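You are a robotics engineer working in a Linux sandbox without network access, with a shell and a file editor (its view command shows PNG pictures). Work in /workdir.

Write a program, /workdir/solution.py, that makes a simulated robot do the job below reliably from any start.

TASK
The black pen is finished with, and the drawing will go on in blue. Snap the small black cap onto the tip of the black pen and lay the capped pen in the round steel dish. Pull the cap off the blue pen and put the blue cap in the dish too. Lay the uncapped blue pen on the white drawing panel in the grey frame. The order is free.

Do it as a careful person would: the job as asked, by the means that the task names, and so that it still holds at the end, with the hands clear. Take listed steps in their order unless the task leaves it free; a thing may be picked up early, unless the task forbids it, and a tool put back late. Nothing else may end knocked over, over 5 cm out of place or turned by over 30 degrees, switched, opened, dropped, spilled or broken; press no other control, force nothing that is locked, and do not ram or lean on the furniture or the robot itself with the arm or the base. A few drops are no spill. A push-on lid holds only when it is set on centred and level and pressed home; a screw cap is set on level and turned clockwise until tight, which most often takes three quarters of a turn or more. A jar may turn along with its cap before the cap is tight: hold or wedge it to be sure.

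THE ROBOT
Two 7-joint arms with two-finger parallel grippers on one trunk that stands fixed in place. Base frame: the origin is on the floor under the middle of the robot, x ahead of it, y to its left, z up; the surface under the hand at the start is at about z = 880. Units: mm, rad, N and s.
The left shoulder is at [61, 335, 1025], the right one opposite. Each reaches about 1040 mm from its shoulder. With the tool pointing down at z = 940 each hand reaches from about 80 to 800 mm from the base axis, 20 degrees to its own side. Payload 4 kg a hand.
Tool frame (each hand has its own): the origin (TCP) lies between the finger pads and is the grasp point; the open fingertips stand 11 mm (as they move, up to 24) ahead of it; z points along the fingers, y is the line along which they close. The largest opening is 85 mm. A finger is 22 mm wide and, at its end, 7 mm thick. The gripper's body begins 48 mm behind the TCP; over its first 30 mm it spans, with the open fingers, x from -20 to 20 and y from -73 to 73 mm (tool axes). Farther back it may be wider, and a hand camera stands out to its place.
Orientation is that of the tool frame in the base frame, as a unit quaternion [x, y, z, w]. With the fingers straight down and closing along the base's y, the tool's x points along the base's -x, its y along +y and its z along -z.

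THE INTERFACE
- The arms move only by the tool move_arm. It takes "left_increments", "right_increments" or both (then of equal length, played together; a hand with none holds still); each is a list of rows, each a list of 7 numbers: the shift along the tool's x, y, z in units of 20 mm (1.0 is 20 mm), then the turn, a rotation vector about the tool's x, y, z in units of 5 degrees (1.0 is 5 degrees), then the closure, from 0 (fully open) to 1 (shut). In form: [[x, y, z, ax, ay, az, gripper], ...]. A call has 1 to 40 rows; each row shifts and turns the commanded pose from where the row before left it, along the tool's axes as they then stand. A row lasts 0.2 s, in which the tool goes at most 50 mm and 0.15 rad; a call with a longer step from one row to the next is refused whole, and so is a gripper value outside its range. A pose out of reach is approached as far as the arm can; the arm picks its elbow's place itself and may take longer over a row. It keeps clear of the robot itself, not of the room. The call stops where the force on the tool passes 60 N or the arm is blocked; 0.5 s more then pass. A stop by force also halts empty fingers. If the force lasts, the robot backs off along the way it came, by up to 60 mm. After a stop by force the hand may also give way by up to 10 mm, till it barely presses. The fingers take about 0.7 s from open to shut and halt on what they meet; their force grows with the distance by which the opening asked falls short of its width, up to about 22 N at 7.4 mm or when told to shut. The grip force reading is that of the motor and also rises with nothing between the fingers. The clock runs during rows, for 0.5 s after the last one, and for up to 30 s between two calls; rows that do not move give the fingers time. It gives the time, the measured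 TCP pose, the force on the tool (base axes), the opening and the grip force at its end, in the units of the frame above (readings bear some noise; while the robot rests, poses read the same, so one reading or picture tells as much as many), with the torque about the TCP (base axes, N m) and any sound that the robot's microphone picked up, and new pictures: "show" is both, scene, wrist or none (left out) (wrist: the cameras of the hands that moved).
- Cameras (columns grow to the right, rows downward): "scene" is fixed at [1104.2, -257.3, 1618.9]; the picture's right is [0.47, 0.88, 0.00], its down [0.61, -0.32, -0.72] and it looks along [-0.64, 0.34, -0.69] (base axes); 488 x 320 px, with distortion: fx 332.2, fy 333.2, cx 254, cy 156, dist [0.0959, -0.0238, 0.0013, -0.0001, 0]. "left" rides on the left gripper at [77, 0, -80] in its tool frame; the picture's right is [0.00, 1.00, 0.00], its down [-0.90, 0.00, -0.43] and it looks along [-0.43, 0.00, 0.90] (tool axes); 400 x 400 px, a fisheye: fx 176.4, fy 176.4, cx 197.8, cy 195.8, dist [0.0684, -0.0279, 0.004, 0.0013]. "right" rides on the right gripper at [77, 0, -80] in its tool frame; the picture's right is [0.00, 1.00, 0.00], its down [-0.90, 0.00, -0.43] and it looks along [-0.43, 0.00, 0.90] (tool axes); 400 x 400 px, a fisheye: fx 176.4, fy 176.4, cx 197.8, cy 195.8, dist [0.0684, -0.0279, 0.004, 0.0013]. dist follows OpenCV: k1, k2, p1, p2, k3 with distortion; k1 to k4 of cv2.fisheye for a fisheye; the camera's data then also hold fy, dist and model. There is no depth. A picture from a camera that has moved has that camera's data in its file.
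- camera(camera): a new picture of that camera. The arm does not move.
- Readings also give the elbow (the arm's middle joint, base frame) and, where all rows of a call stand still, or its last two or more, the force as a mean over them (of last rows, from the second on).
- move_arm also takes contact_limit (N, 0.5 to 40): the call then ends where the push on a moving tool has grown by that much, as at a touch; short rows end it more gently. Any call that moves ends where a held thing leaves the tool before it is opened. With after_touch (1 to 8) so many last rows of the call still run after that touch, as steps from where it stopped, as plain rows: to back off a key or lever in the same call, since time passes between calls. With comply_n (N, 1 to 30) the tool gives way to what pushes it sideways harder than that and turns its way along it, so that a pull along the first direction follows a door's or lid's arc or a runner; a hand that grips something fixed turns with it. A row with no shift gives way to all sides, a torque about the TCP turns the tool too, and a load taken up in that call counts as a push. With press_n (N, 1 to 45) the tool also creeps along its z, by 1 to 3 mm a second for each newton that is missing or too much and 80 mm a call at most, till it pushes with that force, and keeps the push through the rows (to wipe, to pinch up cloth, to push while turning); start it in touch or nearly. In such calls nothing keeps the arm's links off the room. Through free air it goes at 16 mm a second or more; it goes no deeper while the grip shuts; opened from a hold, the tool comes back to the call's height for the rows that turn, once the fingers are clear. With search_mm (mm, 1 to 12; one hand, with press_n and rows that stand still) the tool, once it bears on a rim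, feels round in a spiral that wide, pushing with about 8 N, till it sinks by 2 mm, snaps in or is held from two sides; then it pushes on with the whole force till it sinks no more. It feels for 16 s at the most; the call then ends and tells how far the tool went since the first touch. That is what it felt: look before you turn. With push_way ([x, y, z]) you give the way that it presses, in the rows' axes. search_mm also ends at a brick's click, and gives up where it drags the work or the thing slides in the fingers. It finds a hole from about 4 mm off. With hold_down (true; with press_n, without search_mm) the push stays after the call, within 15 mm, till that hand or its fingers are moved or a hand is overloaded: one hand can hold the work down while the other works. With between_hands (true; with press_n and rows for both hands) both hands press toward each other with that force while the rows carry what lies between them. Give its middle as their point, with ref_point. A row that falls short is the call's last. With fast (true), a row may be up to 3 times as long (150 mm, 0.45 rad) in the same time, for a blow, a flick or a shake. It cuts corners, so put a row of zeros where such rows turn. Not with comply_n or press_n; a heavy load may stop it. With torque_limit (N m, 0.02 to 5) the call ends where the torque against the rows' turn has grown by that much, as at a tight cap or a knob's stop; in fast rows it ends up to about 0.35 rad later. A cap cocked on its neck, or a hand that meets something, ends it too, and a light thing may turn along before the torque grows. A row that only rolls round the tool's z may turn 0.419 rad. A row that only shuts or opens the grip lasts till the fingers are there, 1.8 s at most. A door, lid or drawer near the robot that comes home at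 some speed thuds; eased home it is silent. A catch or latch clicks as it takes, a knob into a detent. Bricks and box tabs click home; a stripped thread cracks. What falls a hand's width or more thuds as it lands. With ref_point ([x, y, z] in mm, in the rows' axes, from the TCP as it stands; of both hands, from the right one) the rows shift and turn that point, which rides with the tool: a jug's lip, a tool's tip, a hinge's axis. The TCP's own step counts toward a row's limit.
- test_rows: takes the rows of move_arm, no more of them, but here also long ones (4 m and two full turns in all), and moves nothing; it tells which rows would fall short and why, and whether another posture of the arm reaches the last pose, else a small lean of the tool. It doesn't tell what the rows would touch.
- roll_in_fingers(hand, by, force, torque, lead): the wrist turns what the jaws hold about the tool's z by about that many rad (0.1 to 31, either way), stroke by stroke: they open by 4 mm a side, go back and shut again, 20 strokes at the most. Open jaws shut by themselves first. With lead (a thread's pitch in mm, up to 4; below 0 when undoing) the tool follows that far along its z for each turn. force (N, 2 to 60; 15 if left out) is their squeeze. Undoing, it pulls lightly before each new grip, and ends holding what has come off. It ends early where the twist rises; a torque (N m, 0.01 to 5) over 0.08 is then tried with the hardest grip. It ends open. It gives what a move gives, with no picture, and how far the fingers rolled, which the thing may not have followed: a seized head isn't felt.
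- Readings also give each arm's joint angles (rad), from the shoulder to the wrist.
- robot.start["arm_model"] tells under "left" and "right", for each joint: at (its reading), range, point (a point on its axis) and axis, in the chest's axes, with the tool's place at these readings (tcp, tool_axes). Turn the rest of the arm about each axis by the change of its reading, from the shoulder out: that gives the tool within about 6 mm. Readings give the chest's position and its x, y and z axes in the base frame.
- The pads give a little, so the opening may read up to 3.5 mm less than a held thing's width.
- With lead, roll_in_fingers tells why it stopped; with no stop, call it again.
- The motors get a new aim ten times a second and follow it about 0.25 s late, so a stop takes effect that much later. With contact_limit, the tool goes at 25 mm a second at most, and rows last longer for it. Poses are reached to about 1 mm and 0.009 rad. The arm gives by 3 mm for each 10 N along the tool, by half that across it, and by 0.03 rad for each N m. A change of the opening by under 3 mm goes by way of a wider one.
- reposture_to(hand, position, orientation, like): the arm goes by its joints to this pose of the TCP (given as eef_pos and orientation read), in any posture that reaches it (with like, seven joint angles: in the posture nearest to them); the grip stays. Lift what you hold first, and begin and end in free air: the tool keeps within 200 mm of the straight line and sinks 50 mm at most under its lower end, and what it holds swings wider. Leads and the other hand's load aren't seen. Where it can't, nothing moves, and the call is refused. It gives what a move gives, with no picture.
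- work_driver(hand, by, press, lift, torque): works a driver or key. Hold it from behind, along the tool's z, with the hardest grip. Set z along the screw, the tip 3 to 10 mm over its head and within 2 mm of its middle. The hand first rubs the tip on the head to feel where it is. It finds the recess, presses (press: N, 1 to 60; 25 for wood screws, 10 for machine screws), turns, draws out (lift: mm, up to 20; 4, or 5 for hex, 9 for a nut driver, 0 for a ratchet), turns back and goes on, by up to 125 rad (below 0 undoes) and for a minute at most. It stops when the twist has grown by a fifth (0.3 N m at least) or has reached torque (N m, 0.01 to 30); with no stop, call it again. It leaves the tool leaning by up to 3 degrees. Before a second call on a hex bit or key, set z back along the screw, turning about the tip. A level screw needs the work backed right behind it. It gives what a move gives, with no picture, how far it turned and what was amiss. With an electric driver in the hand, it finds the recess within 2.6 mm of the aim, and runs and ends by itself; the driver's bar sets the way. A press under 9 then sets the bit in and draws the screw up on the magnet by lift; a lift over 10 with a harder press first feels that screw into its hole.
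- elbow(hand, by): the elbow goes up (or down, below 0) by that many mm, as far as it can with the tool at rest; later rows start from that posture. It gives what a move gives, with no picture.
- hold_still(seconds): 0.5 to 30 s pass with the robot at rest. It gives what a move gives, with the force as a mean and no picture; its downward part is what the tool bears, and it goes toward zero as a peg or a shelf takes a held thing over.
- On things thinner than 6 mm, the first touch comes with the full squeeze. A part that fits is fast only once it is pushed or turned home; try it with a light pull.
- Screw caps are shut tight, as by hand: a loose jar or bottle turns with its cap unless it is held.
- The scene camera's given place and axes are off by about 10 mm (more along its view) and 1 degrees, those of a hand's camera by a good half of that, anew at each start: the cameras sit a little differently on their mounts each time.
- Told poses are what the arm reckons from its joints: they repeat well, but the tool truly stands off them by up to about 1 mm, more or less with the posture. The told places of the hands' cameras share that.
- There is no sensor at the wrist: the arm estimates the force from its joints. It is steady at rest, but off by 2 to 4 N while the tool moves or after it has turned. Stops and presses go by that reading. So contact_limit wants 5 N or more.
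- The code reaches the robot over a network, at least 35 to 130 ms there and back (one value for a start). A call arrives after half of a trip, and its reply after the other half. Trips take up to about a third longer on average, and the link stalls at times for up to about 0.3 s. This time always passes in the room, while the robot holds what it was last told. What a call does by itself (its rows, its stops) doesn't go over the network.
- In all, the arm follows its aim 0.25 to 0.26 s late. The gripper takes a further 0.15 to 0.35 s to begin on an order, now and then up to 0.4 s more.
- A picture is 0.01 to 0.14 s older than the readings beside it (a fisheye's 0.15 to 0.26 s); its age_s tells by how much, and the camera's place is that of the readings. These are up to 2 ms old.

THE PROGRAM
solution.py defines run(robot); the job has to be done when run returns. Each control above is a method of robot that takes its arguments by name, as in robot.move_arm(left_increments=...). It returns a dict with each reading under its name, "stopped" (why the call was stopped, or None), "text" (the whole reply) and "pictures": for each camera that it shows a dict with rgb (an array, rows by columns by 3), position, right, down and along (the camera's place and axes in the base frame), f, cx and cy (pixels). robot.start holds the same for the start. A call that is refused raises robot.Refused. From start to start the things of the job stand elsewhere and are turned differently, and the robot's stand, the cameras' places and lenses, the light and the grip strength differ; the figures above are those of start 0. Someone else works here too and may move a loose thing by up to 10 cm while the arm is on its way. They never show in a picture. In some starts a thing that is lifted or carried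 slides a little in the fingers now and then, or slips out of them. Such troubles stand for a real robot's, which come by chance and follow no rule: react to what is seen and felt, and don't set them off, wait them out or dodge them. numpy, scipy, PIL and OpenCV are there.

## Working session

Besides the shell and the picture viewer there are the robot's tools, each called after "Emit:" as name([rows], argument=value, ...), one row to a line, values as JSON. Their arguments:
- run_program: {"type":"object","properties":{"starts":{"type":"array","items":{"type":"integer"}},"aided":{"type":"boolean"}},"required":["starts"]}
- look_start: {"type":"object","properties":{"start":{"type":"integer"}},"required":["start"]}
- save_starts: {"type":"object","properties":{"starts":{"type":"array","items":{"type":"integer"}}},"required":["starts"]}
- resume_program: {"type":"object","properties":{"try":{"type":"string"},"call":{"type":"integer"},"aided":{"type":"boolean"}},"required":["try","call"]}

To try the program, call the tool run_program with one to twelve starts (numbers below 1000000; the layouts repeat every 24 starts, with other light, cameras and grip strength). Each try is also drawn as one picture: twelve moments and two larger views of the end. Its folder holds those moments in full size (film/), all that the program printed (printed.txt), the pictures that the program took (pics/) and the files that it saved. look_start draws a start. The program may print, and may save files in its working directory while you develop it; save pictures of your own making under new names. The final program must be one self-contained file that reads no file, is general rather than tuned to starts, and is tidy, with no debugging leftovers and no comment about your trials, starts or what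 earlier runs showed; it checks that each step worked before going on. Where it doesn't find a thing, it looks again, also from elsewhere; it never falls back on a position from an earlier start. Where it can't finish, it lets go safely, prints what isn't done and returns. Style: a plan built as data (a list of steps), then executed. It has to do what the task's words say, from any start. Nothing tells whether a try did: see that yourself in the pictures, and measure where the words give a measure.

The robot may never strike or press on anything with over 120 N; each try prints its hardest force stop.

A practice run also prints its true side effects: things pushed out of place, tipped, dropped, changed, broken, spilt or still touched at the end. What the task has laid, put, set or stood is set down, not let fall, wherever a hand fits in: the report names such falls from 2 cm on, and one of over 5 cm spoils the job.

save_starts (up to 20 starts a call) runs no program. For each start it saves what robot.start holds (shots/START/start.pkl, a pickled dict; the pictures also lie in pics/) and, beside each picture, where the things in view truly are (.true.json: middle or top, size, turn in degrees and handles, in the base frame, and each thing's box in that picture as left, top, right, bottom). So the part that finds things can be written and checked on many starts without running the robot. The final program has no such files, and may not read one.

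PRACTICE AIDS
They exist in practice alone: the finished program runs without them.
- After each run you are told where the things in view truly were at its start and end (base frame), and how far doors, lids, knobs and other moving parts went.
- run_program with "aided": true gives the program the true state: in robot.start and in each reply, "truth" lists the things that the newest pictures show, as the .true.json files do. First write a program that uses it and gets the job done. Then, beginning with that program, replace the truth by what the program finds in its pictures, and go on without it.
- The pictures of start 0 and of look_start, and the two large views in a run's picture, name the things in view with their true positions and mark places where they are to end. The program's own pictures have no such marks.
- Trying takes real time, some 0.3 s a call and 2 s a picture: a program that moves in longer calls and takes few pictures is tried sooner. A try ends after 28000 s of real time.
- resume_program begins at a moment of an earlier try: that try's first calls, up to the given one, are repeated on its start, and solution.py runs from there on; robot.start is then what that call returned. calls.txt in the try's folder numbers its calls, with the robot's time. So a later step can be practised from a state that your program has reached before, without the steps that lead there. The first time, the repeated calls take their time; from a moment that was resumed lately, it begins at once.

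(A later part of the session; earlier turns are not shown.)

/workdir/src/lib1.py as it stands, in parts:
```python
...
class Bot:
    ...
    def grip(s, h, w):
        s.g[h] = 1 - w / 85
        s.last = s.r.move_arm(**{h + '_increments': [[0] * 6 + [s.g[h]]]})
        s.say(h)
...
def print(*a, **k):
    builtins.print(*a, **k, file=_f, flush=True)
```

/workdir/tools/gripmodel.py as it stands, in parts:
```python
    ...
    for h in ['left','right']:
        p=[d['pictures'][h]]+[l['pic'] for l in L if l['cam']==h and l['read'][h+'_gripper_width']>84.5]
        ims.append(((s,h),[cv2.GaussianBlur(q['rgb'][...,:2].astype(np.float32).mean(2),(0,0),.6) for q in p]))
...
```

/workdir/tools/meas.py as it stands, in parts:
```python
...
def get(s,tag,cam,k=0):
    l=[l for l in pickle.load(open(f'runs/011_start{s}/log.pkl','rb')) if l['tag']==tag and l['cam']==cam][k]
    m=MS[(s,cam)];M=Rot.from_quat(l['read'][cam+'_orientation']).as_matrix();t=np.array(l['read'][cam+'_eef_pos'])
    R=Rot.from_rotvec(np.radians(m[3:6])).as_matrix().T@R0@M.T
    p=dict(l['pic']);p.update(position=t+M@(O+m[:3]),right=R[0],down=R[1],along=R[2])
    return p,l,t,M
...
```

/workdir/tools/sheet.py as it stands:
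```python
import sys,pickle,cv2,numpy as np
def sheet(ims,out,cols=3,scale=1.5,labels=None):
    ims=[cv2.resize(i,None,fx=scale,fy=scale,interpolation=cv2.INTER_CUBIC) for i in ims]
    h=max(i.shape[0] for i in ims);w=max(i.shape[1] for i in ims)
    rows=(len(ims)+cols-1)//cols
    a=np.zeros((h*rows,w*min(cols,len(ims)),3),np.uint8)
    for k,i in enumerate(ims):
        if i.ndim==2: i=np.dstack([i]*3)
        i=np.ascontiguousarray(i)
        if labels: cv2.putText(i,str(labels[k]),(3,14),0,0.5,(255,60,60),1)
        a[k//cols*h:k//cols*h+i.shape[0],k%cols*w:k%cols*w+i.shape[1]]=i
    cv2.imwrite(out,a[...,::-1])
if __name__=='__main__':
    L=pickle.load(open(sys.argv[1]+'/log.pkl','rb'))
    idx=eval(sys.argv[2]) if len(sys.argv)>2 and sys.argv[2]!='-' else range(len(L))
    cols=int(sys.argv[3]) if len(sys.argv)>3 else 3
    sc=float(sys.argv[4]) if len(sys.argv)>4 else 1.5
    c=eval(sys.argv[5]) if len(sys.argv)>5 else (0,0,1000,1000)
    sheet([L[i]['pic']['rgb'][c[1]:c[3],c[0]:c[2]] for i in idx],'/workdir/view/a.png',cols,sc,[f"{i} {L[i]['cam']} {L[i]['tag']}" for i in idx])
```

View /workdir/view/a.png

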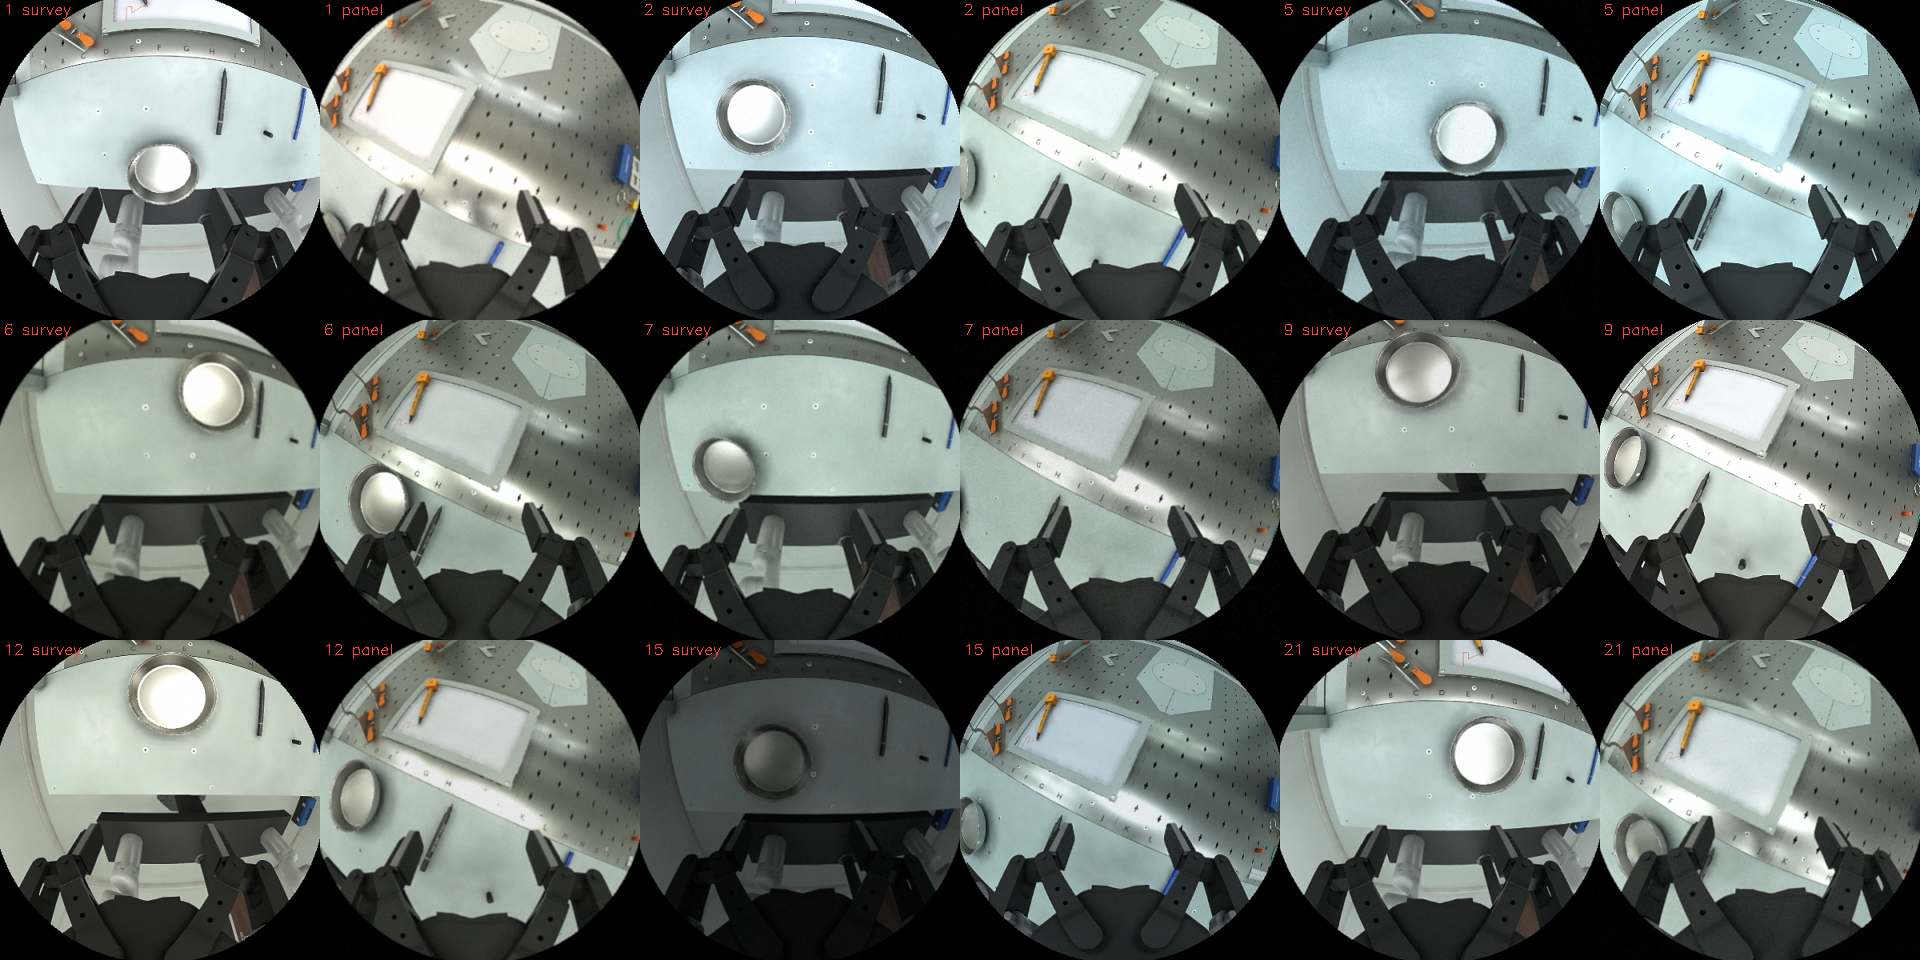

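```bash
cd /workdir && cat > src/a_base.py <<'E'
"""Cap the black pen and uncap the blue one, then lay the pens and the blue cap in their places.

Lengths are in mm and angles in degrees. A pen or cap is a "rod": the x axis of its frame
points to the pen's tip or to the cap's mouth, and the fingers close along its y axis.
"""
from itertools import product
from typing import Callable, NamedTuple

import cv2
import numpy as np
from scipy import fft, ndimage
from scipy.optimize import least_squares
from scipy.spatial.transform import Rotation

# ---------------------------------------------------------------------------- geometry

X, Y, Z = np.eye(3)


def vec(*values):
    return np.array(values, float)


def length(v):
    return np.linalg.norm(v, axis=-1)


def unit(v):
    return v / (length(v)[..., None] + 1e-12)


def turn(rotation_vector):
    return Rotation.from_rotvec(rotation_vector, degrees=True).as_matrix()


def down(heading, pitch=0.0, roll=0.0):
    """Axes with z down and x on the heading, rolled about the heading, then with x raised by pitch."""
    return turn(heading * Z) @ turn((180 + roll) * X) @ turn(pitch * Y)


def heading_of(v):
    return np.degrees(np.arctan2(v[1], v[0]))


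def towards(heading):
    return turn(heading * Z) @ X


def wrapped(angle, middle=0.0):
    return (angle - middle + 180) % 360 - 180 + middle


def lattice(*axes):
    return np.stack(np.meshgrid(*axes, indexing="ij"), -1).astype(float)


class Pose(NamedTuple):
    p: np.ndarray
    R: np.ndarray = np.eye(3)

    @property
    def axis(self):
        return self.R[:, 0]

    def out(self, points):
        return points @ self.R.T + self.p

    def into(self, points):
        return (points - self.p) @ self.R

    def moved(self, shift):
        return Pose(self.p + shift, self.R)

    def inverse(self):
        return Pose(-self.p @ self.R, self.R.T)

    def __matmul__(self, other):
        return Pose(self.out(other.p), self.R @ other.R)


def chopped(edges, count):
    """Each edge (a start and an end) cut into so many pieces."""
    knots = np.linspace(edges[:, 0], edges[:, 1], count + 1, axis=1)
    return np.stack([knots[:, :-1], knots[:, 1:]], 2).reshape(-1, 2, edges.shape[-1])


# ---------------------------------------------------------------------------- shapes

BENCH = 880.0
ROD_RADIUS = 5.5
DISH_RADIUS, DISH_RIM, DISH_FLOOR = 74.0, BENCH + 41.5, BENCH + 13.0
PANEL_TOP, PANEL_HALF, FRAME_WIDTH = BENCH + 5.0, vec(134, 85), 22.0
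RING_AT, SHOULDER_AT, NIB_AT, CAP_HALF = -41.5, 49.0, 68.5, 13.5


class Rod:
    """A body of revolution. Each side is (from x, radius there, to x, radius there, pieces)."""

    def __init__(self, *sides):
        self.sides = np.concatenate([chopped(vec(*side[:4]).reshape(1, 2, 2), side[4]) for side in sides])
        self.back, self.front = self.sides[0, 0, 0], self.sides[-1, 1, 0]
        self.spine = np.outer(np.arange(self.back, self.front + 1, 3), X)
        thick = self.sides[self.sides[:, 0, 1] > 4, :, 0]
        self.core = np.outer(np.linspace(thick.min() + 4, thick.max() - 4, 16), X)

    def outline(self, eye):
        """Pieces of the outline as seen from a point in the rod's frame, all running the same way round."""
        across = unit(np.cross(X, eye))
        flank = self.sides[..., :1] * X + self.sides[..., 1:] * across
        pieces = [flank, flank[:, ::-1] * vec(1, -1, -1)]
        sweep = np.radians(np.linspace(40, 140, 6))[:, None]
        for (x, radius), sign in ((self.sides[-1, 1], 1), (self.sides[0, 0], -1)):
            if radius > 4:
                bulge = np.cross(X, across) * np.sign(eye[0] - x)
                arc = x * X + sign * radius * (np.cos(sweep) * across + np.sin(sweep) * bulge)
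                pieces.append(np.stack([arc[:-1], arc[1:]], 1))
        return np.concatenate(pieces)


BARREL = (-68.5, 5.2, -45, 5.4, 3), (-37, 5.4, 30, 5.4, 7), (30, 5.4, 48, 5.0, 3)
BARE_PEN = Rod(*BARREL, (50.5, 3.25, 58, 3.1, 4), (58.5, 2.9, 63.5, 1.3, 3))
CAPPED_PEN = Rod(*BARREL, (50, 5.8, 76, 5.4, 7))
CAP = Rod((-CAP_HALF, 5.4, CAP_HALF, 5.8, 9))
CAP_ON_PEN = Pose((SHOULDER_AT + CAP_HALF) * X, turn(180 * Z))

FULL_OPENING, FINGERTIP = 85.0, 23.5
CAMERA_MOUNT = Pose(vec(77, 0, -80), turn(-25.5 * Y) @ turn(90 * Z))
GRIPPER_EDGES = vec(
    9.48, -47.74, 9.29, 9.48, -44.41, 8.94, 6.19, -42.6, 10.7, -9.37, -42.61, 10.5,
    -10.89, -42.61, 3.5, -10.93, -42.61, -22.2, 6.96, -55.83, -21.13, 7.0, -55.71, -3.03,
    11.43, -72.27, -55.75, 11.64, -73.6, -43.79, 7.01, -64.85, -32.99, 7.04, -60.67, -31.44,
    10.1, -11.4, -48.78, 10.2, -7.57, -48.84, 10.15, -4.19, -49.8, 10.28, -0.7, -50.79,
    7.25, -22.06, -53.29, 7.39, -20.37, -51.96, 7.36, -18.59, -50.89, 7.31, -16.1, -49.85,
    11.97, -72.39, -36.94, 11.99, -69.61, -35.05, 11.99, -66.0, -35.13, 10.38, -63.39, -36.22,
    11.69, -55.77, -31.91, 11.73, -53.56, -29.21).reshape(-1, 2, 3)


def gripper_outline(_eye):
    """The open gripper's outline as its own camera sees it, in tool axes about the camera's mount."""
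    return chopped(np.concatenate([GRIPPER_EDGES, GRIPPER_EDGES[:, ::-1] * vec(1, -1, 1)]), 4) - CAMERA_MOUNT.p


def hand_boxes(opening):
    """Boxes (low and high corner, tool frame) round fingers, linkage and, the last two, wrist and camera."""
    half, tip = opening / 2, np.interp(opening, (30, 60, FULL_OPENING), (FINGERTIP, 19, 11))
    reach = np.interp(opening, (0, FULL_OPENING), (64, 75))
    return np.array([
        [(-11.5, half - 0.5, tip - 39), (11.5, half + 8, tip)],
        [(-11.5, -half - 8, tip - 39), (11.5, 0.5 - half, tip)],
        [(-8, half + 8, tip - 45), (8, half + 14, tip - 8)],
        [(-8, -half - 14, tip - 45), (8, -half - 8, tip - 8)],
        [(-20, -half - 14, -80), (20, half + 14, tip - 39)],
        [(-14, -half - 32, -80), (14, half + 32, tip - 45)],
        [(-14, -reach, -100), (14, reach, -55)],
        [(-45, -45, -260), (45, 45, -75)],
        [(45, -16, -130), (98, 16, -66)]])
E
cat > src/b_vision.py <<'E'


# ---------------------------------------------------------------------------- seeing

class View:
    """A hand camera's picture with the camera's pose, and the boxes (frame, corners) that block its sight."""

    def __init__(self, picture, camera, blockers=()):
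        self.picture, self.camera, self.blockers = picture, camera, blockers
        self.middle = vec(picture["cx"], picture["cy"])
        rgb = cv2.GaussianBlur(np.asarray(picture["rgb"], np.float32), (0, 0), 0.6)
        self.field = 0.49 * min(rgb.shape[:2])
        rgb /= np.percentile(rgb[rgb.sum(2) > 12], 75, axis=0) + 1
        self.red, self.green, self.blue = np.moveaxis(rgb, 2, 0)
        self.shade = (self.red + self.green) / 2

    def project(self, points):
        q = self.camera.into(points)
        off_axis = length(q[..., :2]) + 1e-9
        angle = np.arctan2(off_axis, q[..., 2])
        bent = angle * np.polyval([*self.picture["dist"][::-1], 1], np.minimum(angle, 1.4) ** 2)
        return q[..., :2] * (bent / off_axis)[..., None] * (self.picture["f"], self.picture["fy"]) + self.middle

    def sees(self, points):
        seen = length(self.project(points) - self.middle) < self.field
        for frame, boxes in self.blockers:
            eye = frame.into(self.camera.p)
            inverse_ray = np.moveaxis(1 / (frame.into(points) - eye + 1e-9), -1, 0)
            for low, high in boxes - eye:
                first, last = 0, 1
                for a, b, scale in zip(low, high, inverse_ray):
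                    first = np.maximum(first, np.minimum(a * scale, b * scale))
                    last = np.minimum(last, np.maximum(a * scale, b * scale))
                seen &= first > last
        return seen


def sample(image, pixels):
    return ndimage.map_coordinates(image, [pixels[..., 1], pixels[..., 0]], order=1, mode="nearest")


def likeness(colour, red, green, blue):
    """How well the tint of something dark suits black or blue plastic, from 0 to 1."""
    total = red + green + blue + 0.25
    blueness, redness = (2 * blue - red - green) / total, (red - blue) / total
    if colour == "blue":
        return np.clip((blueness - 0.15) / 0.2, 0, 1)
    return np.clip((0.35 - blueness) / 0.2, 0, 1) * np.clip((0.2 - redness) / 0.1, 0, 1)


def traced(view, pieces):
    """Middles and outward normals of outline pieces in the picture."""
    ends = view.project(pieces)
    along = unit(ends[..., 1, :] - ends[..., 0, :])
    return ends.mean(-2), along[..., ::-1] * (1, -1)


def contrast(view, pixels, steps):
    outer, inner = sample(view.shade, pixels + steps), sample(view.shade, pixels - steps)
    return (outer - inner) / (outer + inner + 0.05)


def edges_near(view, pixels, normals, reach):
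    """The strongest dark-to-bright edge along each normal: its offset, and whether there is one."""
    offsets = np.arange(-reach, reach + 0.01, 0.125)
    line, step = pixels[:, None] + offsets[:, None] * normals[:, None], normals[:, None]
    slope = sample(view.shade, line + step) - sample(view.shade, line - step)
    peak = offsets[slope.argmax(1)]
    weight = np.clip(slope - 0.8 * slope.max(1, keepdims=True), 1e-9, None) * (abs(offsets - peak[:, None]) < 1.3)
    offset = (weight * offsets).sum(1) / weight.sum(1)
    return offset, (abs(peak) < reach - 0.4) & (contrast(view, pixels + offset[:, None] * normals, normals) > 0.08)


def visible_pieces(view, outline, pose):
    pieces = outline(pose.into(view.camera.p))
    return pieces[view.sees(pose.out(pieces)).all(1)]


def nudged(pose, change):
    return pose @ Pose(change[:3], turn(change[3:6]))


def rough_fit(views, outline, pose, slack):
    """The change of pose, on a grid within the slack, that gives the outline the most contrast."""
    shown = [(view, visible_pieces(view, outline, pose)) for view in views]
    axes = []
    for span, direction in zip(slack, np.eye(6)):
        far = nudged(pose, span * direction)
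        shifts = [length(view.project(far.out(pieces)) - view.project(pose.out(pieces))) for view, pieces in shown]
        count = round(np.percentile(np.concatenate([[0], *map(np.ravel, shifts)]), 80) / 3.5)
        axes.append(span * np.arange(-count, count + 1) / (count + 0.5))
    changes = lattice(*axes).reshape(-1, 6)
    score = -0.02 * ((changes / slack) ** 2).mean(1)
    total = sum(len(pieces) for _, pieces in shown) + 1
    for part in np.array_split(np.arange(len(changes)), len(changes) // 1500 + 1):
        for view, pieces in shown:
            placed = np.einsum("nij,pej->npei", turn(changes[part, 3:]), pieces) + changes[part, None, None, :3]
            pixels, normals = traced(view, pose.out(placed))
            score[part] += np.clip(contrast(view, pixels, 3 * normals), -0.1, 0.35).sum(1) / total
    return changes[score.argmax()]


def fit(views, outline, pose, slack):
    """Fit a dark body's outline to the views. Slack bounds the shifts and turns, in the body's own axes."""
    slack = vec(*slack)
    spread = np.append(slack / 3, 0.3)
    change = np.append(rough_fit(views, outline, pose, slack), 0)
    for reach in (4.5, 3.0, 2.5):
        guess, found = nudged(pose, change), []
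        for view in views:
            pieces = visible_pieces(view, outline, guess)
            pixels, normals = traced(view, guess.out(pieces))
            offset, good = edges_near(view, pixels, normals, reach)
            found.append((view, pieces[good].mean(1), (pixels + offset[:, None] * normals)[good], normals[good]))

        def misses(trial):
            moved = nudged(pose, trial)
            gaps = [((view.project(moved.out(points)) - edges) * normals).sum(1) + trial[6]
                    for view, points, edges, normals in found]
            return np.append(np.concatenate(gaps) / 0.4, trial / spread)

        change = least_squares(misses, change, loss="cauchy", f_scale=0.5 * reach, x_scale=spread, max_nfev=25).x
    return nudged(pose, change)


def agreement(view, outline, pose):
    """The share of an outline's visible pieces that lie on edges of the picture."""
    pieces = visible_pieces(view, outline, pose)
    offset, good = edges_near(view, *traced(view, pose.out(pieces)), 2.5)
    return (good * np.exp(-(offset / 1.2) ** 2)).sum() / max(len(pieces), 8)


def calibrated_mount(pictures):
    """Where a camera truly sits on its hand, from pictures that show the open fingers."""
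    about_mount = Pose(CAMERA_MOUNT.p)
    views = [View(picture, CAMERA_MOUNT) for picture in pictures]
    apparent = fit(views, gripper_outline, about_mount, (15, 15, 21, 0.55, 0.55, 0.55))
    return about_mount @ apparent.inverse() @ CAMERA_MOUNT
E
cat > tools/dev.py <<'E'
import sys,pickle,glob,time
sys.path.insert(0,'/workdir/tools')
exec(''.join(open(f).read() for f in sorted(glob.glob('/workdir/src/[a-d]_*.py'))))
from sheet import sheet
np.set_printoptions(precision=2,suppress=True,linewidth=200)
OLD=[1,2,3,4,5,6,7,8,9,12,15,21]
_S,_MS=pickle.load(open('/workdir/grip.pkl','rb'))
def oldmount(s,h):
    m=_MS[(s,h)];return Pose(CAMERA_MOUNT.p+m[:3],CAMERA_MOUNT.R@turn(m[3:6]))
_L={}
def oldlog(s):
    if s not in _L: _L[s]=pickle.load(open(f'/workdir/runs/011_start{s}/log.pkl','rb'))
    return _L[s]
def toolpose(r,h): return Pose(vec(*r[h+'_eef_pos']),Rotation.from_quat(r[h+'_orientation']).as_matrix())
def oldview(s,tag,cam,k=0):
    l=[l for l in oldlog(s) if l['tag']==tag and l['cam']==cam]
    if len(l)<=k: return None
    l=l[k];r=l['read']
    v=View(l['pic'],toolpose(r,cam)@oldmount(s,cam),[(toolpose(r,h),hand_boxes(r[h+'_gripper_width'])[:-2 if h==cam else None]) for h in ('left','right')])
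    v.l=l;v.tool={h:toolpose(r,h) for h in ('left','right')}
    return v
def draw(v,items,scale=3,crop=None,gain=None):
    im=np.clip(np.dstack([v.red,v.green,v.blue])*.8,0,1)**(gain or .7)*255
    im=cv2.resize(im.astype(np.uint8),None,fx=scale,fy=scale,interpolation=cv2.INTER_CUBIC);al=[]
    for outline,pose in items:
        pcs=visible_pieces(v,outline,pose);px,n=traced(v,pose.out(pcs));off,good=edges_near(v,px,n,2.5);al.append(v.project(pose.out(outline(pose.into(v.camera.p)))).reshape(-1,2))
        for p,q,o,g in zip(px,n,off,good):
            a=(p+.5)*scale-.5
            cv2.line(im,tuple(np.round(a).astype(int)),tuple(np.round(a+q*4).astype(int)),(0,255,0) if g and abs(o)<1 else (255,0,0),1)
    if crop:
        al=np.concatenate(al);c=((al.max(0)+al.min(0))/2*scale).astype(int);w,h=(np.array(crop)*scale//2).astype(int)
        im=np.pad(im,((h,h),(w,w),(0,0)))[max(c[1],0):max(c[1],0)+2*h,max(c[0],0):max(c[0],0)+2*w]
    return im
E
cat > /tmp/t1.py <<'E'
exec(open('/workdir/tools/dev.py').read())
out=[]
for s in range(40):
    d=pickle.load(open(f'shots/{s}/start.pkl','rb'))
    for h in ('left','right'):
        t=time.time();m=calibrated_mount([d['pictures'][h]]);o=oldmount(s,h)
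        q=vec(40,0,40)
        out.append(np.r_[m.p-o.p,Rotation.from_matrix(m.R@o.R.T).as_rotvec(degrees=True),m.out(o.into(q))-q,agreement(View(d['pictures'][h],m),gripper_outline,Pose(CAMERA_MOUNT.p)),time.time()-t])
out=np.array(out);print(out.mean(0),out.std(0),abs(out).max(0),out.min(0),sep='\n')
ims=[]
for a in [('survey','left'),('black','left',1),('pre','left'),('pre','right'),('bpre','left'),('bpre','right')]:
    v=oldview(3,*a);g=lattice(np.arange(400),np.arange(400))[...,::-1]
    d=(g-v.middle)/176.4;r=length(d)+1e-9;t=np.linspace(0,1.4,300);th=np.interp(r,t*np.polyval([*v.picture['dist'][::-1],1],t*t),t)
    P=v.camera.out(np.dstack([d/r[...,None]*np.sin(th)[...,None],np.cos(th)])*600)
    m=v.sees(P);im=v.picture['rgb'].copy();im[~m]=im[~m]//2+np.array([100,0,0],np.uint8);ims.append(im)
sheet(ims,'view/a.png',3,1.2)
E
python3 /tmp/t1.py
```

```text
[-0.08 -0.02  0.04 -0.    0.    0.01 -0.08 -0.03  0.04  0.95  5.5 ]
[0.87 0.14 0.18 0.02 0.23 0.18 0.47 0.25 0.27 0.03 0.78]
[7.8  1.2  1.35 0.08 1.89 1.63 4.13 2.28 2.43 0.99 7.42]
[-7.8  -1.2  -0.13 -0.07 -0.57 -0.09 -4.13 -2.28 -0.05  0.88  4.35]
```

View /workdir/view/a.png

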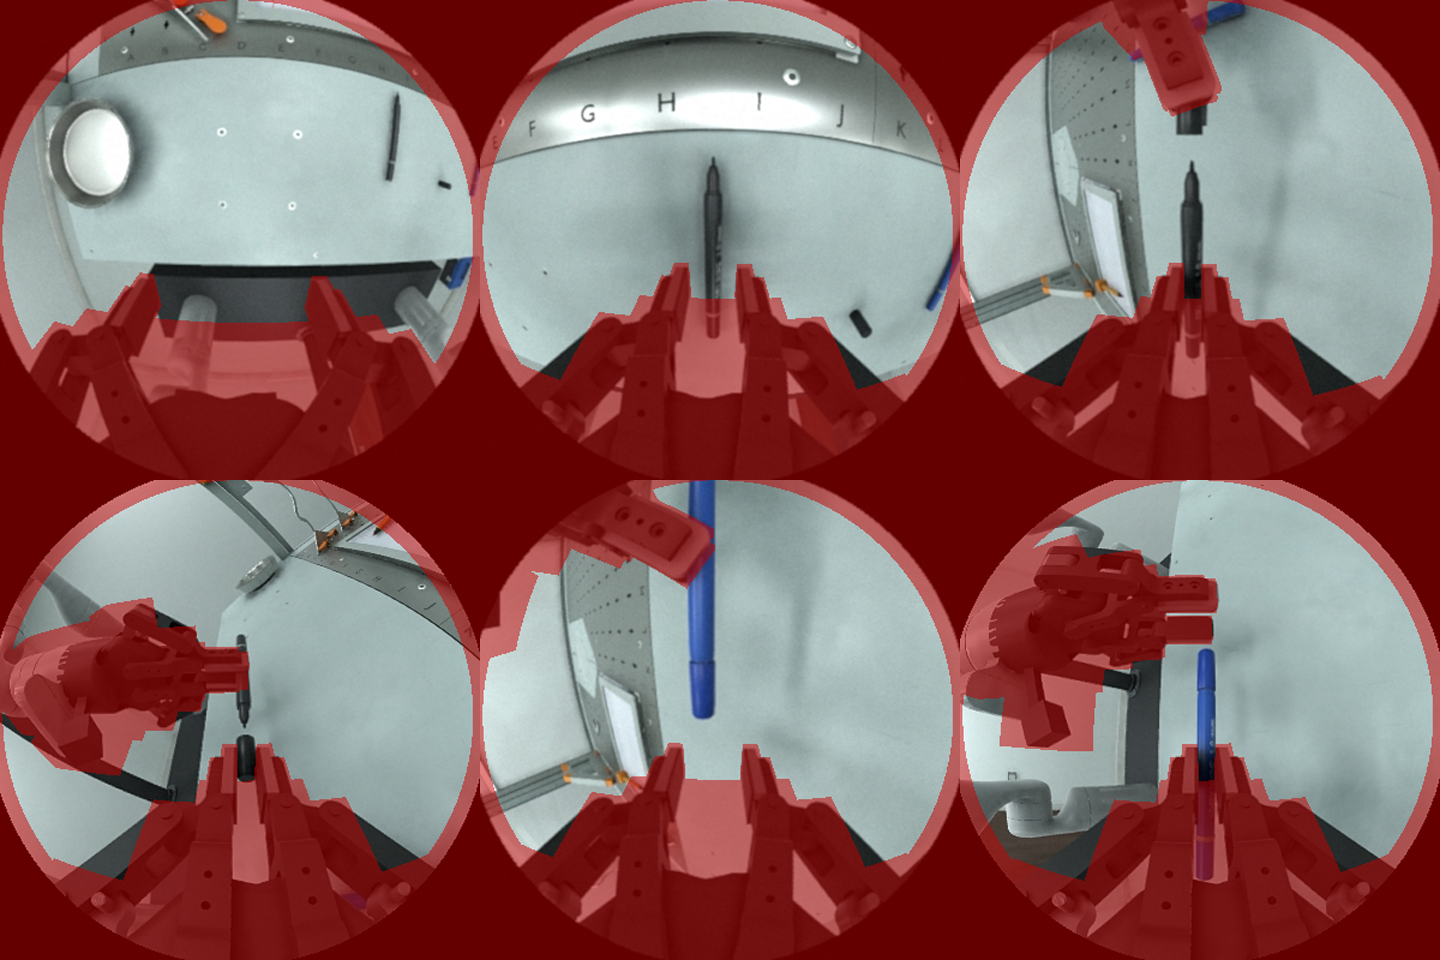

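```bash
cd /workdir && python3 - <<'E'
import re
s=open('src/a_base.py').read()
i=s.index('def hand_boxes')
s=s[:i]+'''def hand_boxes(opening):
    """Boxes (low and high corner, tool frame) round the fingers, the palm, the wrist and, last, the camera."""
    half, tip = opening / 2, np.interp(opening, (30, 60, FULL_OPENING), (FINGERTIP, 19, 11))
    reach = np.interp(opening, (0, FULL_OPENING), (64, 75))
    finger = np.array([
        [(-11.5, half - 0.5, tip - 39), (11.5, half + 8, tip)],
        [(-8, half + 8, tip - 45), (8, half + 14, tip - 8)],
        [(-20, 0.7 * half, -80), (20, half + 14, tip - 39)],
        [(-14, half + 14, -80), (14, half + 32, tip - 45)],
        [(-14, 0, -100), (14, reach, -52)]])
    body = [[(-45, -45, -260), (45, 45, -75)], [(45, -16, -130), (98, 16, -66)]]
    return np.concatenate([finger, np.sort(finger * (1, -1, 1), axis=1), body])
'''
open('src/a_base.py','w').write(s)
s=open('src/b_vision.py').read()
i=s.index('def rough_fit');j=s.index('def fit(')
s=s[:i]+'''def rough_fit(views, outline, pose, slack):
    """The change of pose, on a grid within the slack, that gives the outline the most contrast."""
    shown = []
    for view in views:
        pieces = visible_pieces(view, outline, pose)
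        shown.append((view, pieces.mean(1), *traced(view, pose.out(pieces))))
    axes = []
    for span, direction in zip(slack, np.eye(6)):
        far = nudged(pose, span * direction)
        shifts = [length(view.project(far.out(points)) - pixels) for view, points, pixels, _ in shown]
        count = round(np.percentile(np.concatenate([[0], *shifts]), 80) / 3.5)
        axes.append(span * np.arange(-count, count + 1) / (count + 0.5))
    changes = lattice(*axes).reshape(-1, 6)
    score = -0.02 * ((changes / slack) ** 2).mean(1) * sum(len(points) + 1 for _, points, _, _ in shown)
    for part in np.array_split(np.arange(len(changes)), len(changes) // 300 + 1):
        for view, points, _, normals in shown:
            placed = pose.out(points @ turn(-changes[part, 3:]) + changes[part, None, :3])
            score[part] += np.clip(contrast(view, view.project(placed), 3 * normals), -0.1, 0.35).sum(1)
    return changes[score.argmax()]


'''+s[j:]
s=s.replace('0.49 * min(rgb.shape[:2])','min(rgb.shape[:2]) / 2').replace('off_axis = length(q[..., :2]) + 1e-9','off_axis = np.hypot(q[..., 0], q[..., 1]) + 1e-9')
open('src/b_vision.py','w').write(s)
s=open('tools/dev.py').read().replace('[:-2 if','[:-1 if')
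s=s.replace("def oldmount(s,h):\n    m=_MS[(s,h)];return Pose(CAMERA_MOUNT.p+m[:3],CAMERA_MOUNT.R@turn(m[3:6]))","def oldmount(s,h):\n    return Pose(*pickle.load(open('/workdir/mounts.pkl','rb'))[s,h])")
open('tools/dev.py','w').write(s)
E
cat > /tmp/t1.py <<'E'
exec(open('/workdir/tools/dev.py').read())
M={}
for s in OLD:
    d=pickle.load(open(f'shots/{s}/start.pkl','rb'))
    for h in ('left','right'):
        t=time.time();P=[d['pictures'][h]]+[l['pic'] for l in oldlog(s) if l['cam']==h and l['tag'] in('survey','panel')]
        m=calibrated_mount(P[:1]);t=time.time()-t;m2=calibrated_mount(P);M[s,h]=tuple(m2);o=_MS[s,h]
        q=vec(40,0,40)
        print(s,h,m2.p-CAMERA_MOUNT.p-o[:3],m.out(m2.into(q))-q,'%.1f'%t,[round(agreement(View(p,m2),gripper_outline,Pose(CAMERA_MOUNT.p)),2) for p in P])
pickle.dump(M,open('mounts.pkl','wb'))
E
python3 /tmp/t1.py | sed 's/np.float64//g'
cat > /tmp/t2.py <<'E'
exec(open('/workdir/tools/dev.py').read())
def T(v,p0):
    c=[t for t in v.l['truth'] if t['name'] in('pen','pen cap')]
    return min(c,key=lambda t:length(vec(*t['centre'])-p0))
ims=[];acc={}
for s in OLD:
    if s in(4,8):continue
    pan=vec(*[t for t in oldlog(s)[2]['truth'] if 'top' in t][0]['top'])
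    row=[]
    for tag,cam,k,rod,p0,tilt in [('black','left',0,BARE_PEN,(-239,-75,0),0),('black','left',1,BARE_PEN,(-239,-75,0),0),('blue','right',0,CAPPED_PEN,(-240,-324,0),0),('blue','right',1,CAPPED_PEN,(-240,-324,0),0),('cap','right',1,CAP,(-298,-205,8),-90)]:
        v=oldview(s,tag,cam,k);c=pan+p0+.5*Z
        g=Pose(c+vec(4,-3,0),down(3 if not tilt else 90,tilt));t=time.time()
        f=fit([v],rod.outline,g,(12,12,3,.1,1,8) if not tilt else (2,12,12,.1,.1,.1))
        acc.setdefault((tag,k),[]).append([*(f.p-c),heading_of(f.axis) if not tilt else 0,agreement(v,rod.outline,f),time.time()-t])
        if s in(1,15): ims.append(draw(v,[(rod.outline,f)],4,(45,190)))
for k,a in acc.items(): a=np.array(a);print(k,a.mean(0),a.std(0),a.min(0)[4])
sheet(ims,'view/a.png',10,1)
E
python3 /tmp/t2.py
```

```text
1 left [-0.02  0.04 -0.02] [ 0.15 -0.01 -0.04] 1.8 [(0.94), (0.88)]
1 right [-0.05 -0.02 -0.01] [ 0.08  0.02 -0.02] 1.0 [(0.91), (0.91), (0.92), (0.11)]
2 left [-0.01  0.03 -0.02] [-0.03 -0.01  0.05] 1.1 [(0.99), (0.86)]
2 right [ 0.03 -0.05  0.02] [ 0.02 -0.    0.  ] 1.0 [(0.97), (0.87), (0.99), (0.11)]
3 left [ 0.   -0.01  0.02] [-0.2  -0.02  0.05] 1.1 [(0.97), (0.9)]
3 right [0.12 0.01 0.13] [-0.51  0.02  0.19] 1.2 [(0.93), (0.84), (0.96), (0.12)]
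4 left [-7.84 -1.2   1.28] [-0.05 -0.    0.05] 1.1 [(0.95), (0.84)]
4 right [-0.   -0.03 -0.02] [-0.06 -0.01  0.02] 1.1 [(0.98), (0.84), (0.95)]
5 left [-0.01 -0.01 -0.03] [ 0.04 -0.02 -0.02] 1.1 [(0.93), (0.89)]
5 right [-0.02 -0.03  0.01] [-0.08 -0.02  0.02] 1.1 [(0.92), (0.86), (0.94), (0.09)]
6 left [-0.03  0.02 -0.  ] [-0.02 -0.02  0.01] 1.1 [(0.95), (0.88)]
6 right [ 0.02 -0.01  0.01] [-0.02 -0.02  0.  ] 1.1 [(0.99), (0.86), (0.98), (0.1)]
7 left [0.05 0.04 0.05] [-0.01  0.01  0.01] 1.6 [(0.97), (0.88)]
7 right [ 0.09 -0.08  0.1 ] [-0.43 -0.07  0.17] 1.6 [(0.93), (0.83), (0.98), (0.1)]
8 left [ 0.03 -0.07  0.03] [ 0.03 -0.01 -0.03] 1.6 [(0.95), (0.87)]
8 right [-0.05 -0.05 -0.04] [-0.01 -0.05  0.01] 1.6 [(0.9), (0.87), (0.97), (0.1)]
9 left [-0.09  0.   -0.09] [-0.    0.    0.02] 1.3 [(0.96), (0.87)]
9 right [-0.07 -0.02 -0.05] [-0.12  0.01  0.05] 1.4 [(0.96), (0.8), (0.93), (0.1)]
12 left [0.02 0.02 0.  ] [-0.07 -0.02  0.02] 1.4 [(0.95), (0.91)]
12 right [ 0.04 -0.07  0.03] [ 0.05 -0.05  0.  ] 1.3 [(0.96), (0.86), (0.97), (0.1)]
15 left [ 0.05 -0.02  0.04] [0.   0.03 0.01] 1.7 [(0.98), (0.87)]
15 right [ 0.04 -0.01  0.03] [-0.06  0.03  0.01] 1.5 [(0.96), (0.75), (0.96), (0.11)]
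21 left [-0.02 -0.   -0.02] [ 0.04  0.04 -0.02] 2.1 [(0.99), (0.94)]
21 right [-0.04 -0.05  0.  ] [ 0.07  0.05 -0.01] 2.1 [(0.91), (0.91), (0.95), (0.11)]
('black', 0) [ 4.16 -8.67  0.    1.5   0.18  0.04] [0.13 1.13 0.01 0.78 0.01 0.01] 0.1560212854338588
('black', 1) [ 3.83 -9.81  0.04  1.07  0.2   0.05] [0.43 1.   0.05 1.28 0.07 0.01] 0.004174211363658573
('blue', 0) [  2.47 -10.93  -0.05  -0.35   0.42   0.03] [0.7  0.62 0.01 0.08 0.02 0.  ] 0.3912021454640932
('blue', 1) [  0.3  -11.25   1.11  -0.39   0.4    0.03] [3.44 0.71 2.27 0.07 0.17 0.01] 0.08693006297019806
('cap', 1) [11.05 -4.44  0.02  0.    0.28  0.03] [0.53 3.63 0.04 0.   0.01 0.  ] 0.249624591007835
```

View /workdir/view/a.png

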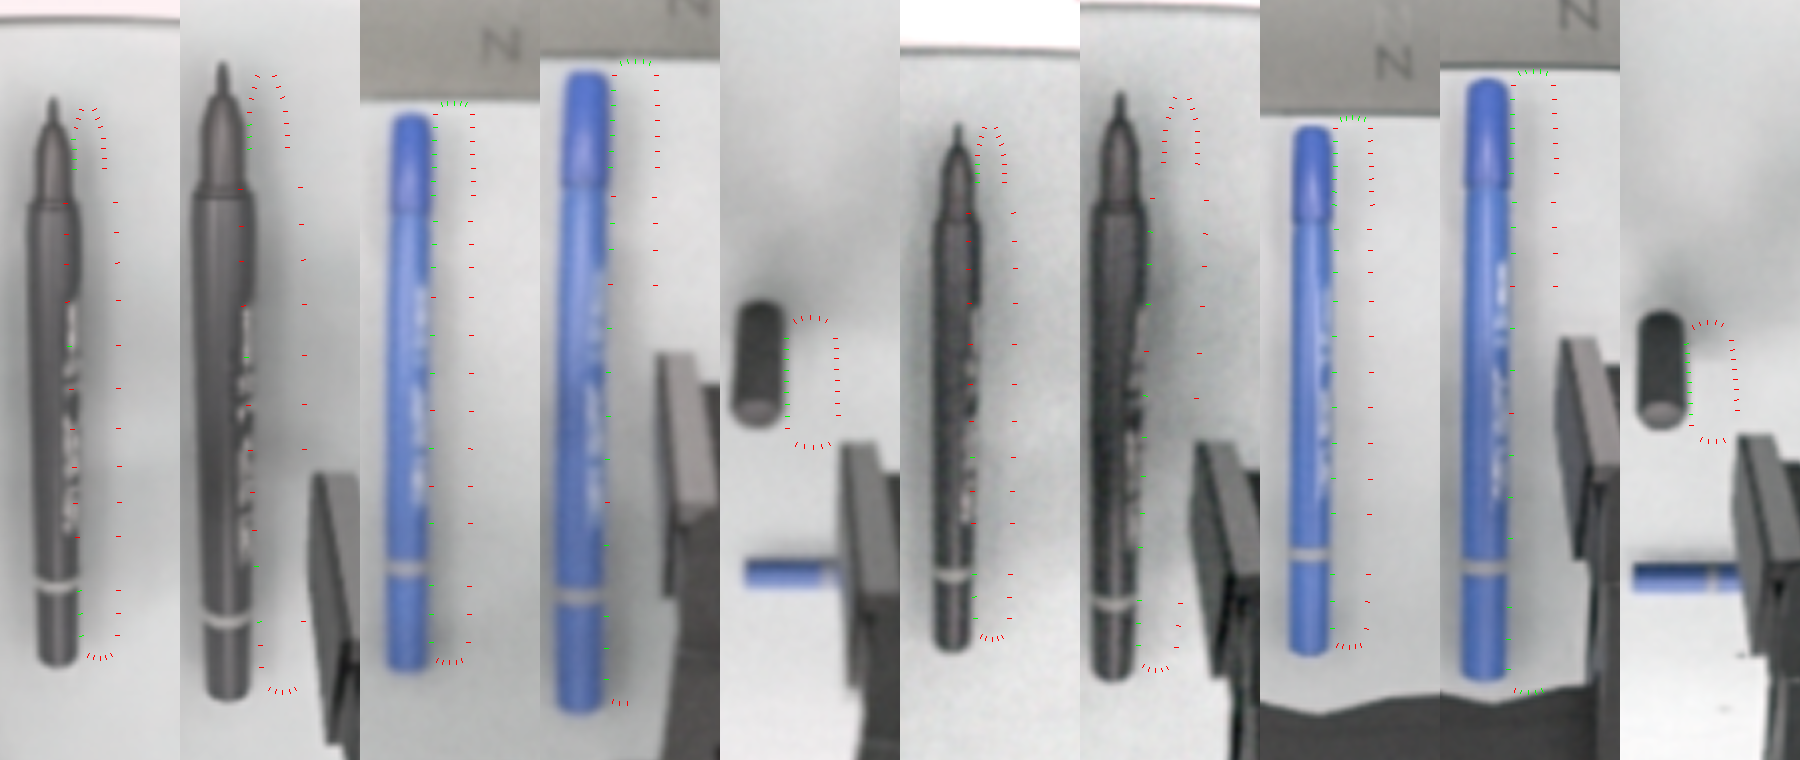

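```bash
cd /workdir && sed -i 's/across = unit(np.cross(X, eye))/across = unit(np.cross(eye, X))/; s/bulge = np.cross(X, across) \* np.sign/bulge = np.cross(across, X) * np.sign/' src/a_base.py && python3 /tmp/t2.py && python3 - <<'E'
exec(open('/workdir/tools/dev.py').read())
print(oldmount(4,'left').p-CAMERA_MOUNT.p,_MS[4,'left'])
# mean rectified pictures
A={}
for s in OLD:
    if s in(4,8):continue
    for tag,cam,rod,hold,q,pitch in [('pre','left',BARE_PEN,'left',(0,0,19.5),0),('capped','left',CAPPED_PEN,'left',(0,0,19.5),0),('bpre','left',CAPPED_PEN,'right',(-7.1,0,20.75),35),('off','left',BARE_PEN,'right',(-7.1,0,20.75),35),('pre','left',CAP,'right',(0,0,24),70)]:
        v=oldview(s,tag,cam);g=v.tool[hold]@Pose(vec(*q),turn(-pitch*Y))
        f=fit([v],rod.outline,g,(8,1,8,.1,6,.5) if hold!=cam else (8,3,1,.1,.5,2))
        x0=0 if rod is CAP else 55
        ac=unit(np.cross(f.into(v.camera.p),X));G=lattice(np.arange(-10,10.01,.05),np.arange(-30,30.01,.05)+x0)
        A.setdefault((tag,rod is CAP),[]).append(sample(v.shade,v.project(f.out(G[...,:1]*ac+G[...,1:]*X))))
ims=[]
for k,a in A.items():
    m=np.mean(a,0);im=np.dstack([np.clip(m*220,0,255).astype(np.uint8)]*3).copy()
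    for x in range(0,1201,100): cv2.line(im,(x,0),(x,15 if x!=600 else 30),(255,0,0))
    ims.append(im);g=ndimage.gaussian_filter1d(m,4,0,order=1)
    print(k,[(x/20-30+(0 if k[1] else 55),float((g[:,x].argmax()-g[:,x].argmin())/40)) for x in range(100,1100,40)])
sheet(ims,'view/b.png',2,.7)
E
```

```text
('black', 0) [ 0.89  0.19  0.34 -0.21  0.9   0.05] [0.53 0.44 0.26 0.07 0.01 0.01] 0.8814437443729599
('black', 1) [ 0.73  0.46  0.33 -0.23  0.9   0.06] [0.42 0.27 0.13 0.06 0.01 0.01] 0.8713799311900338
('blue', 0) [-0.21 -0.01 -1.77 -0.21  0.92  0.03] [0.61 0.68 0.52 0.07 0.03 0.  ] 0.8776109493244421
('blue', 1) [-0.24 -0.07 -1.61 -0.19  0.92  0.04] [0.46 0.59 0.46 0.07 0.02 0.  ] 0.8926043329961451
('cap', 1) [-0.24 -3.56 -4.15  0.    0.98  0.04] [0.46 0.43 0.61 0.   0.01 0.  ] 0.9730066397247994
[-10.08   4.47  15.76] [-2.24  5.67 14.48 -1.75  1.21 -1.64  1.07]
('pre', False) [(30.0, 5.45), (32.0, 5.425), (34.0, 5.45), (36.0, 5.425), (38.0, 5.425), (40.0, 5.425), (42.0, 5.425), (44.0, 5.3), (46.0, 5.125), (48.0, 4.175), (50.0, 3.575), (52.0, 3.55), (54.0, 3.55), (56.0, 3.55), (58.0, 3.3), (60.0, 2.75), (62.0, 1.975), (64.0, 0.95), (66.0, 0.825), (68.0, 0.65), (70.0, -4.675), (72.0, -7.75), (74.0, 1.225), (76.0, 6.5), (78.0, 5.725)]
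('capped', False) [(30.0, 5.475), (32.0, 5.5), (34.0, 5.475), (36.0, 5.475), (38.0, 5.475), (40.0, 5.475), (42.0, 5.45), (44.0, 5.45), (46.0, 5.275), (48.0, 5.15), (50.0, 5.7), (52.0, 5.725), (54.0, 6.55), (56.0, 6.525), (58.0, 6.5), (60.0, 6.5), (62.0, 6.5), (64.0, 6.5), (66.0, 6.55), (68.0, 6.55), (70.0, 6.5), (72.0, 6.475), (74.0, 5.45), (76.0, 4.775), (78.0, -6.625)]
('bpre', False) [(30.0, 5.475), (32.0, 5.5), (34.0, 5.525), (36.0, 5.5), (38.0, 5.475), (40.0, 5.45), (42.0, 5.45), (44.0, 5.45), (46.0, 5.4), (48.0, 5.15), (50.0, 5.35), (52.0, 5.725), (54.0, 5.725), (56.0, 5.7), (58.0, 5.65), (60.0, 5.625), (62.0, 5.575), (64.0, 5.55), (66.0, 5.525), (68.0, 5.425), (70.0, 5.375), (72.0, 5.35), (74.0, 5.325), (76.0, 5.025), (78.0, 3.7)]
('off', False) [(30.0, 5.5), (32.0, 5.525), (34.0, 5.525), (36.0, 5.475), (38.0, 5.475), (40.0, 5.5), (42.0, 5.475), (44.0, 5.325), (46.0, 5.175), (48.0, 4.15), (50.0, 3.575), (52.0, 3.475), (54.0, 3.475), (56.0, 3.475), (58.0, 3.275), (60.0, 2.7), (62.0, 2.0), (64.0, 0.975), (66.0, 0.825), (68.0, 0.7), (70.0, 2.2), (72.0, 7.3), (74.0, 4.225), (76.0, -7.3), (78.0, -0.725)]
('pre', True) [(-25.0, 6.4), (-23.0, 6.9), (-21.0, 7.65), (-19.0, 8.125), (-17.0, 8.5), (-15.0, 8.425), (-13.0, 9.2), (-11.0, 9.5), (-9.0, 9.1), (-7.0, 8.9), (-5.0, 9.425), (-3.0, 0.975), (-1.0, 3.125), (1.0, 3.45), (3.0, 6.475), (5.0, 6.4), (7.0, 6.525), (9.0, 6.5), (11.0, 5.675), (13.0, 5.725), (15.0, 5.675), (17.0, -2.675), (19.0, -0.775), (21.0, -3.55), (23.0, -2.7)]
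```

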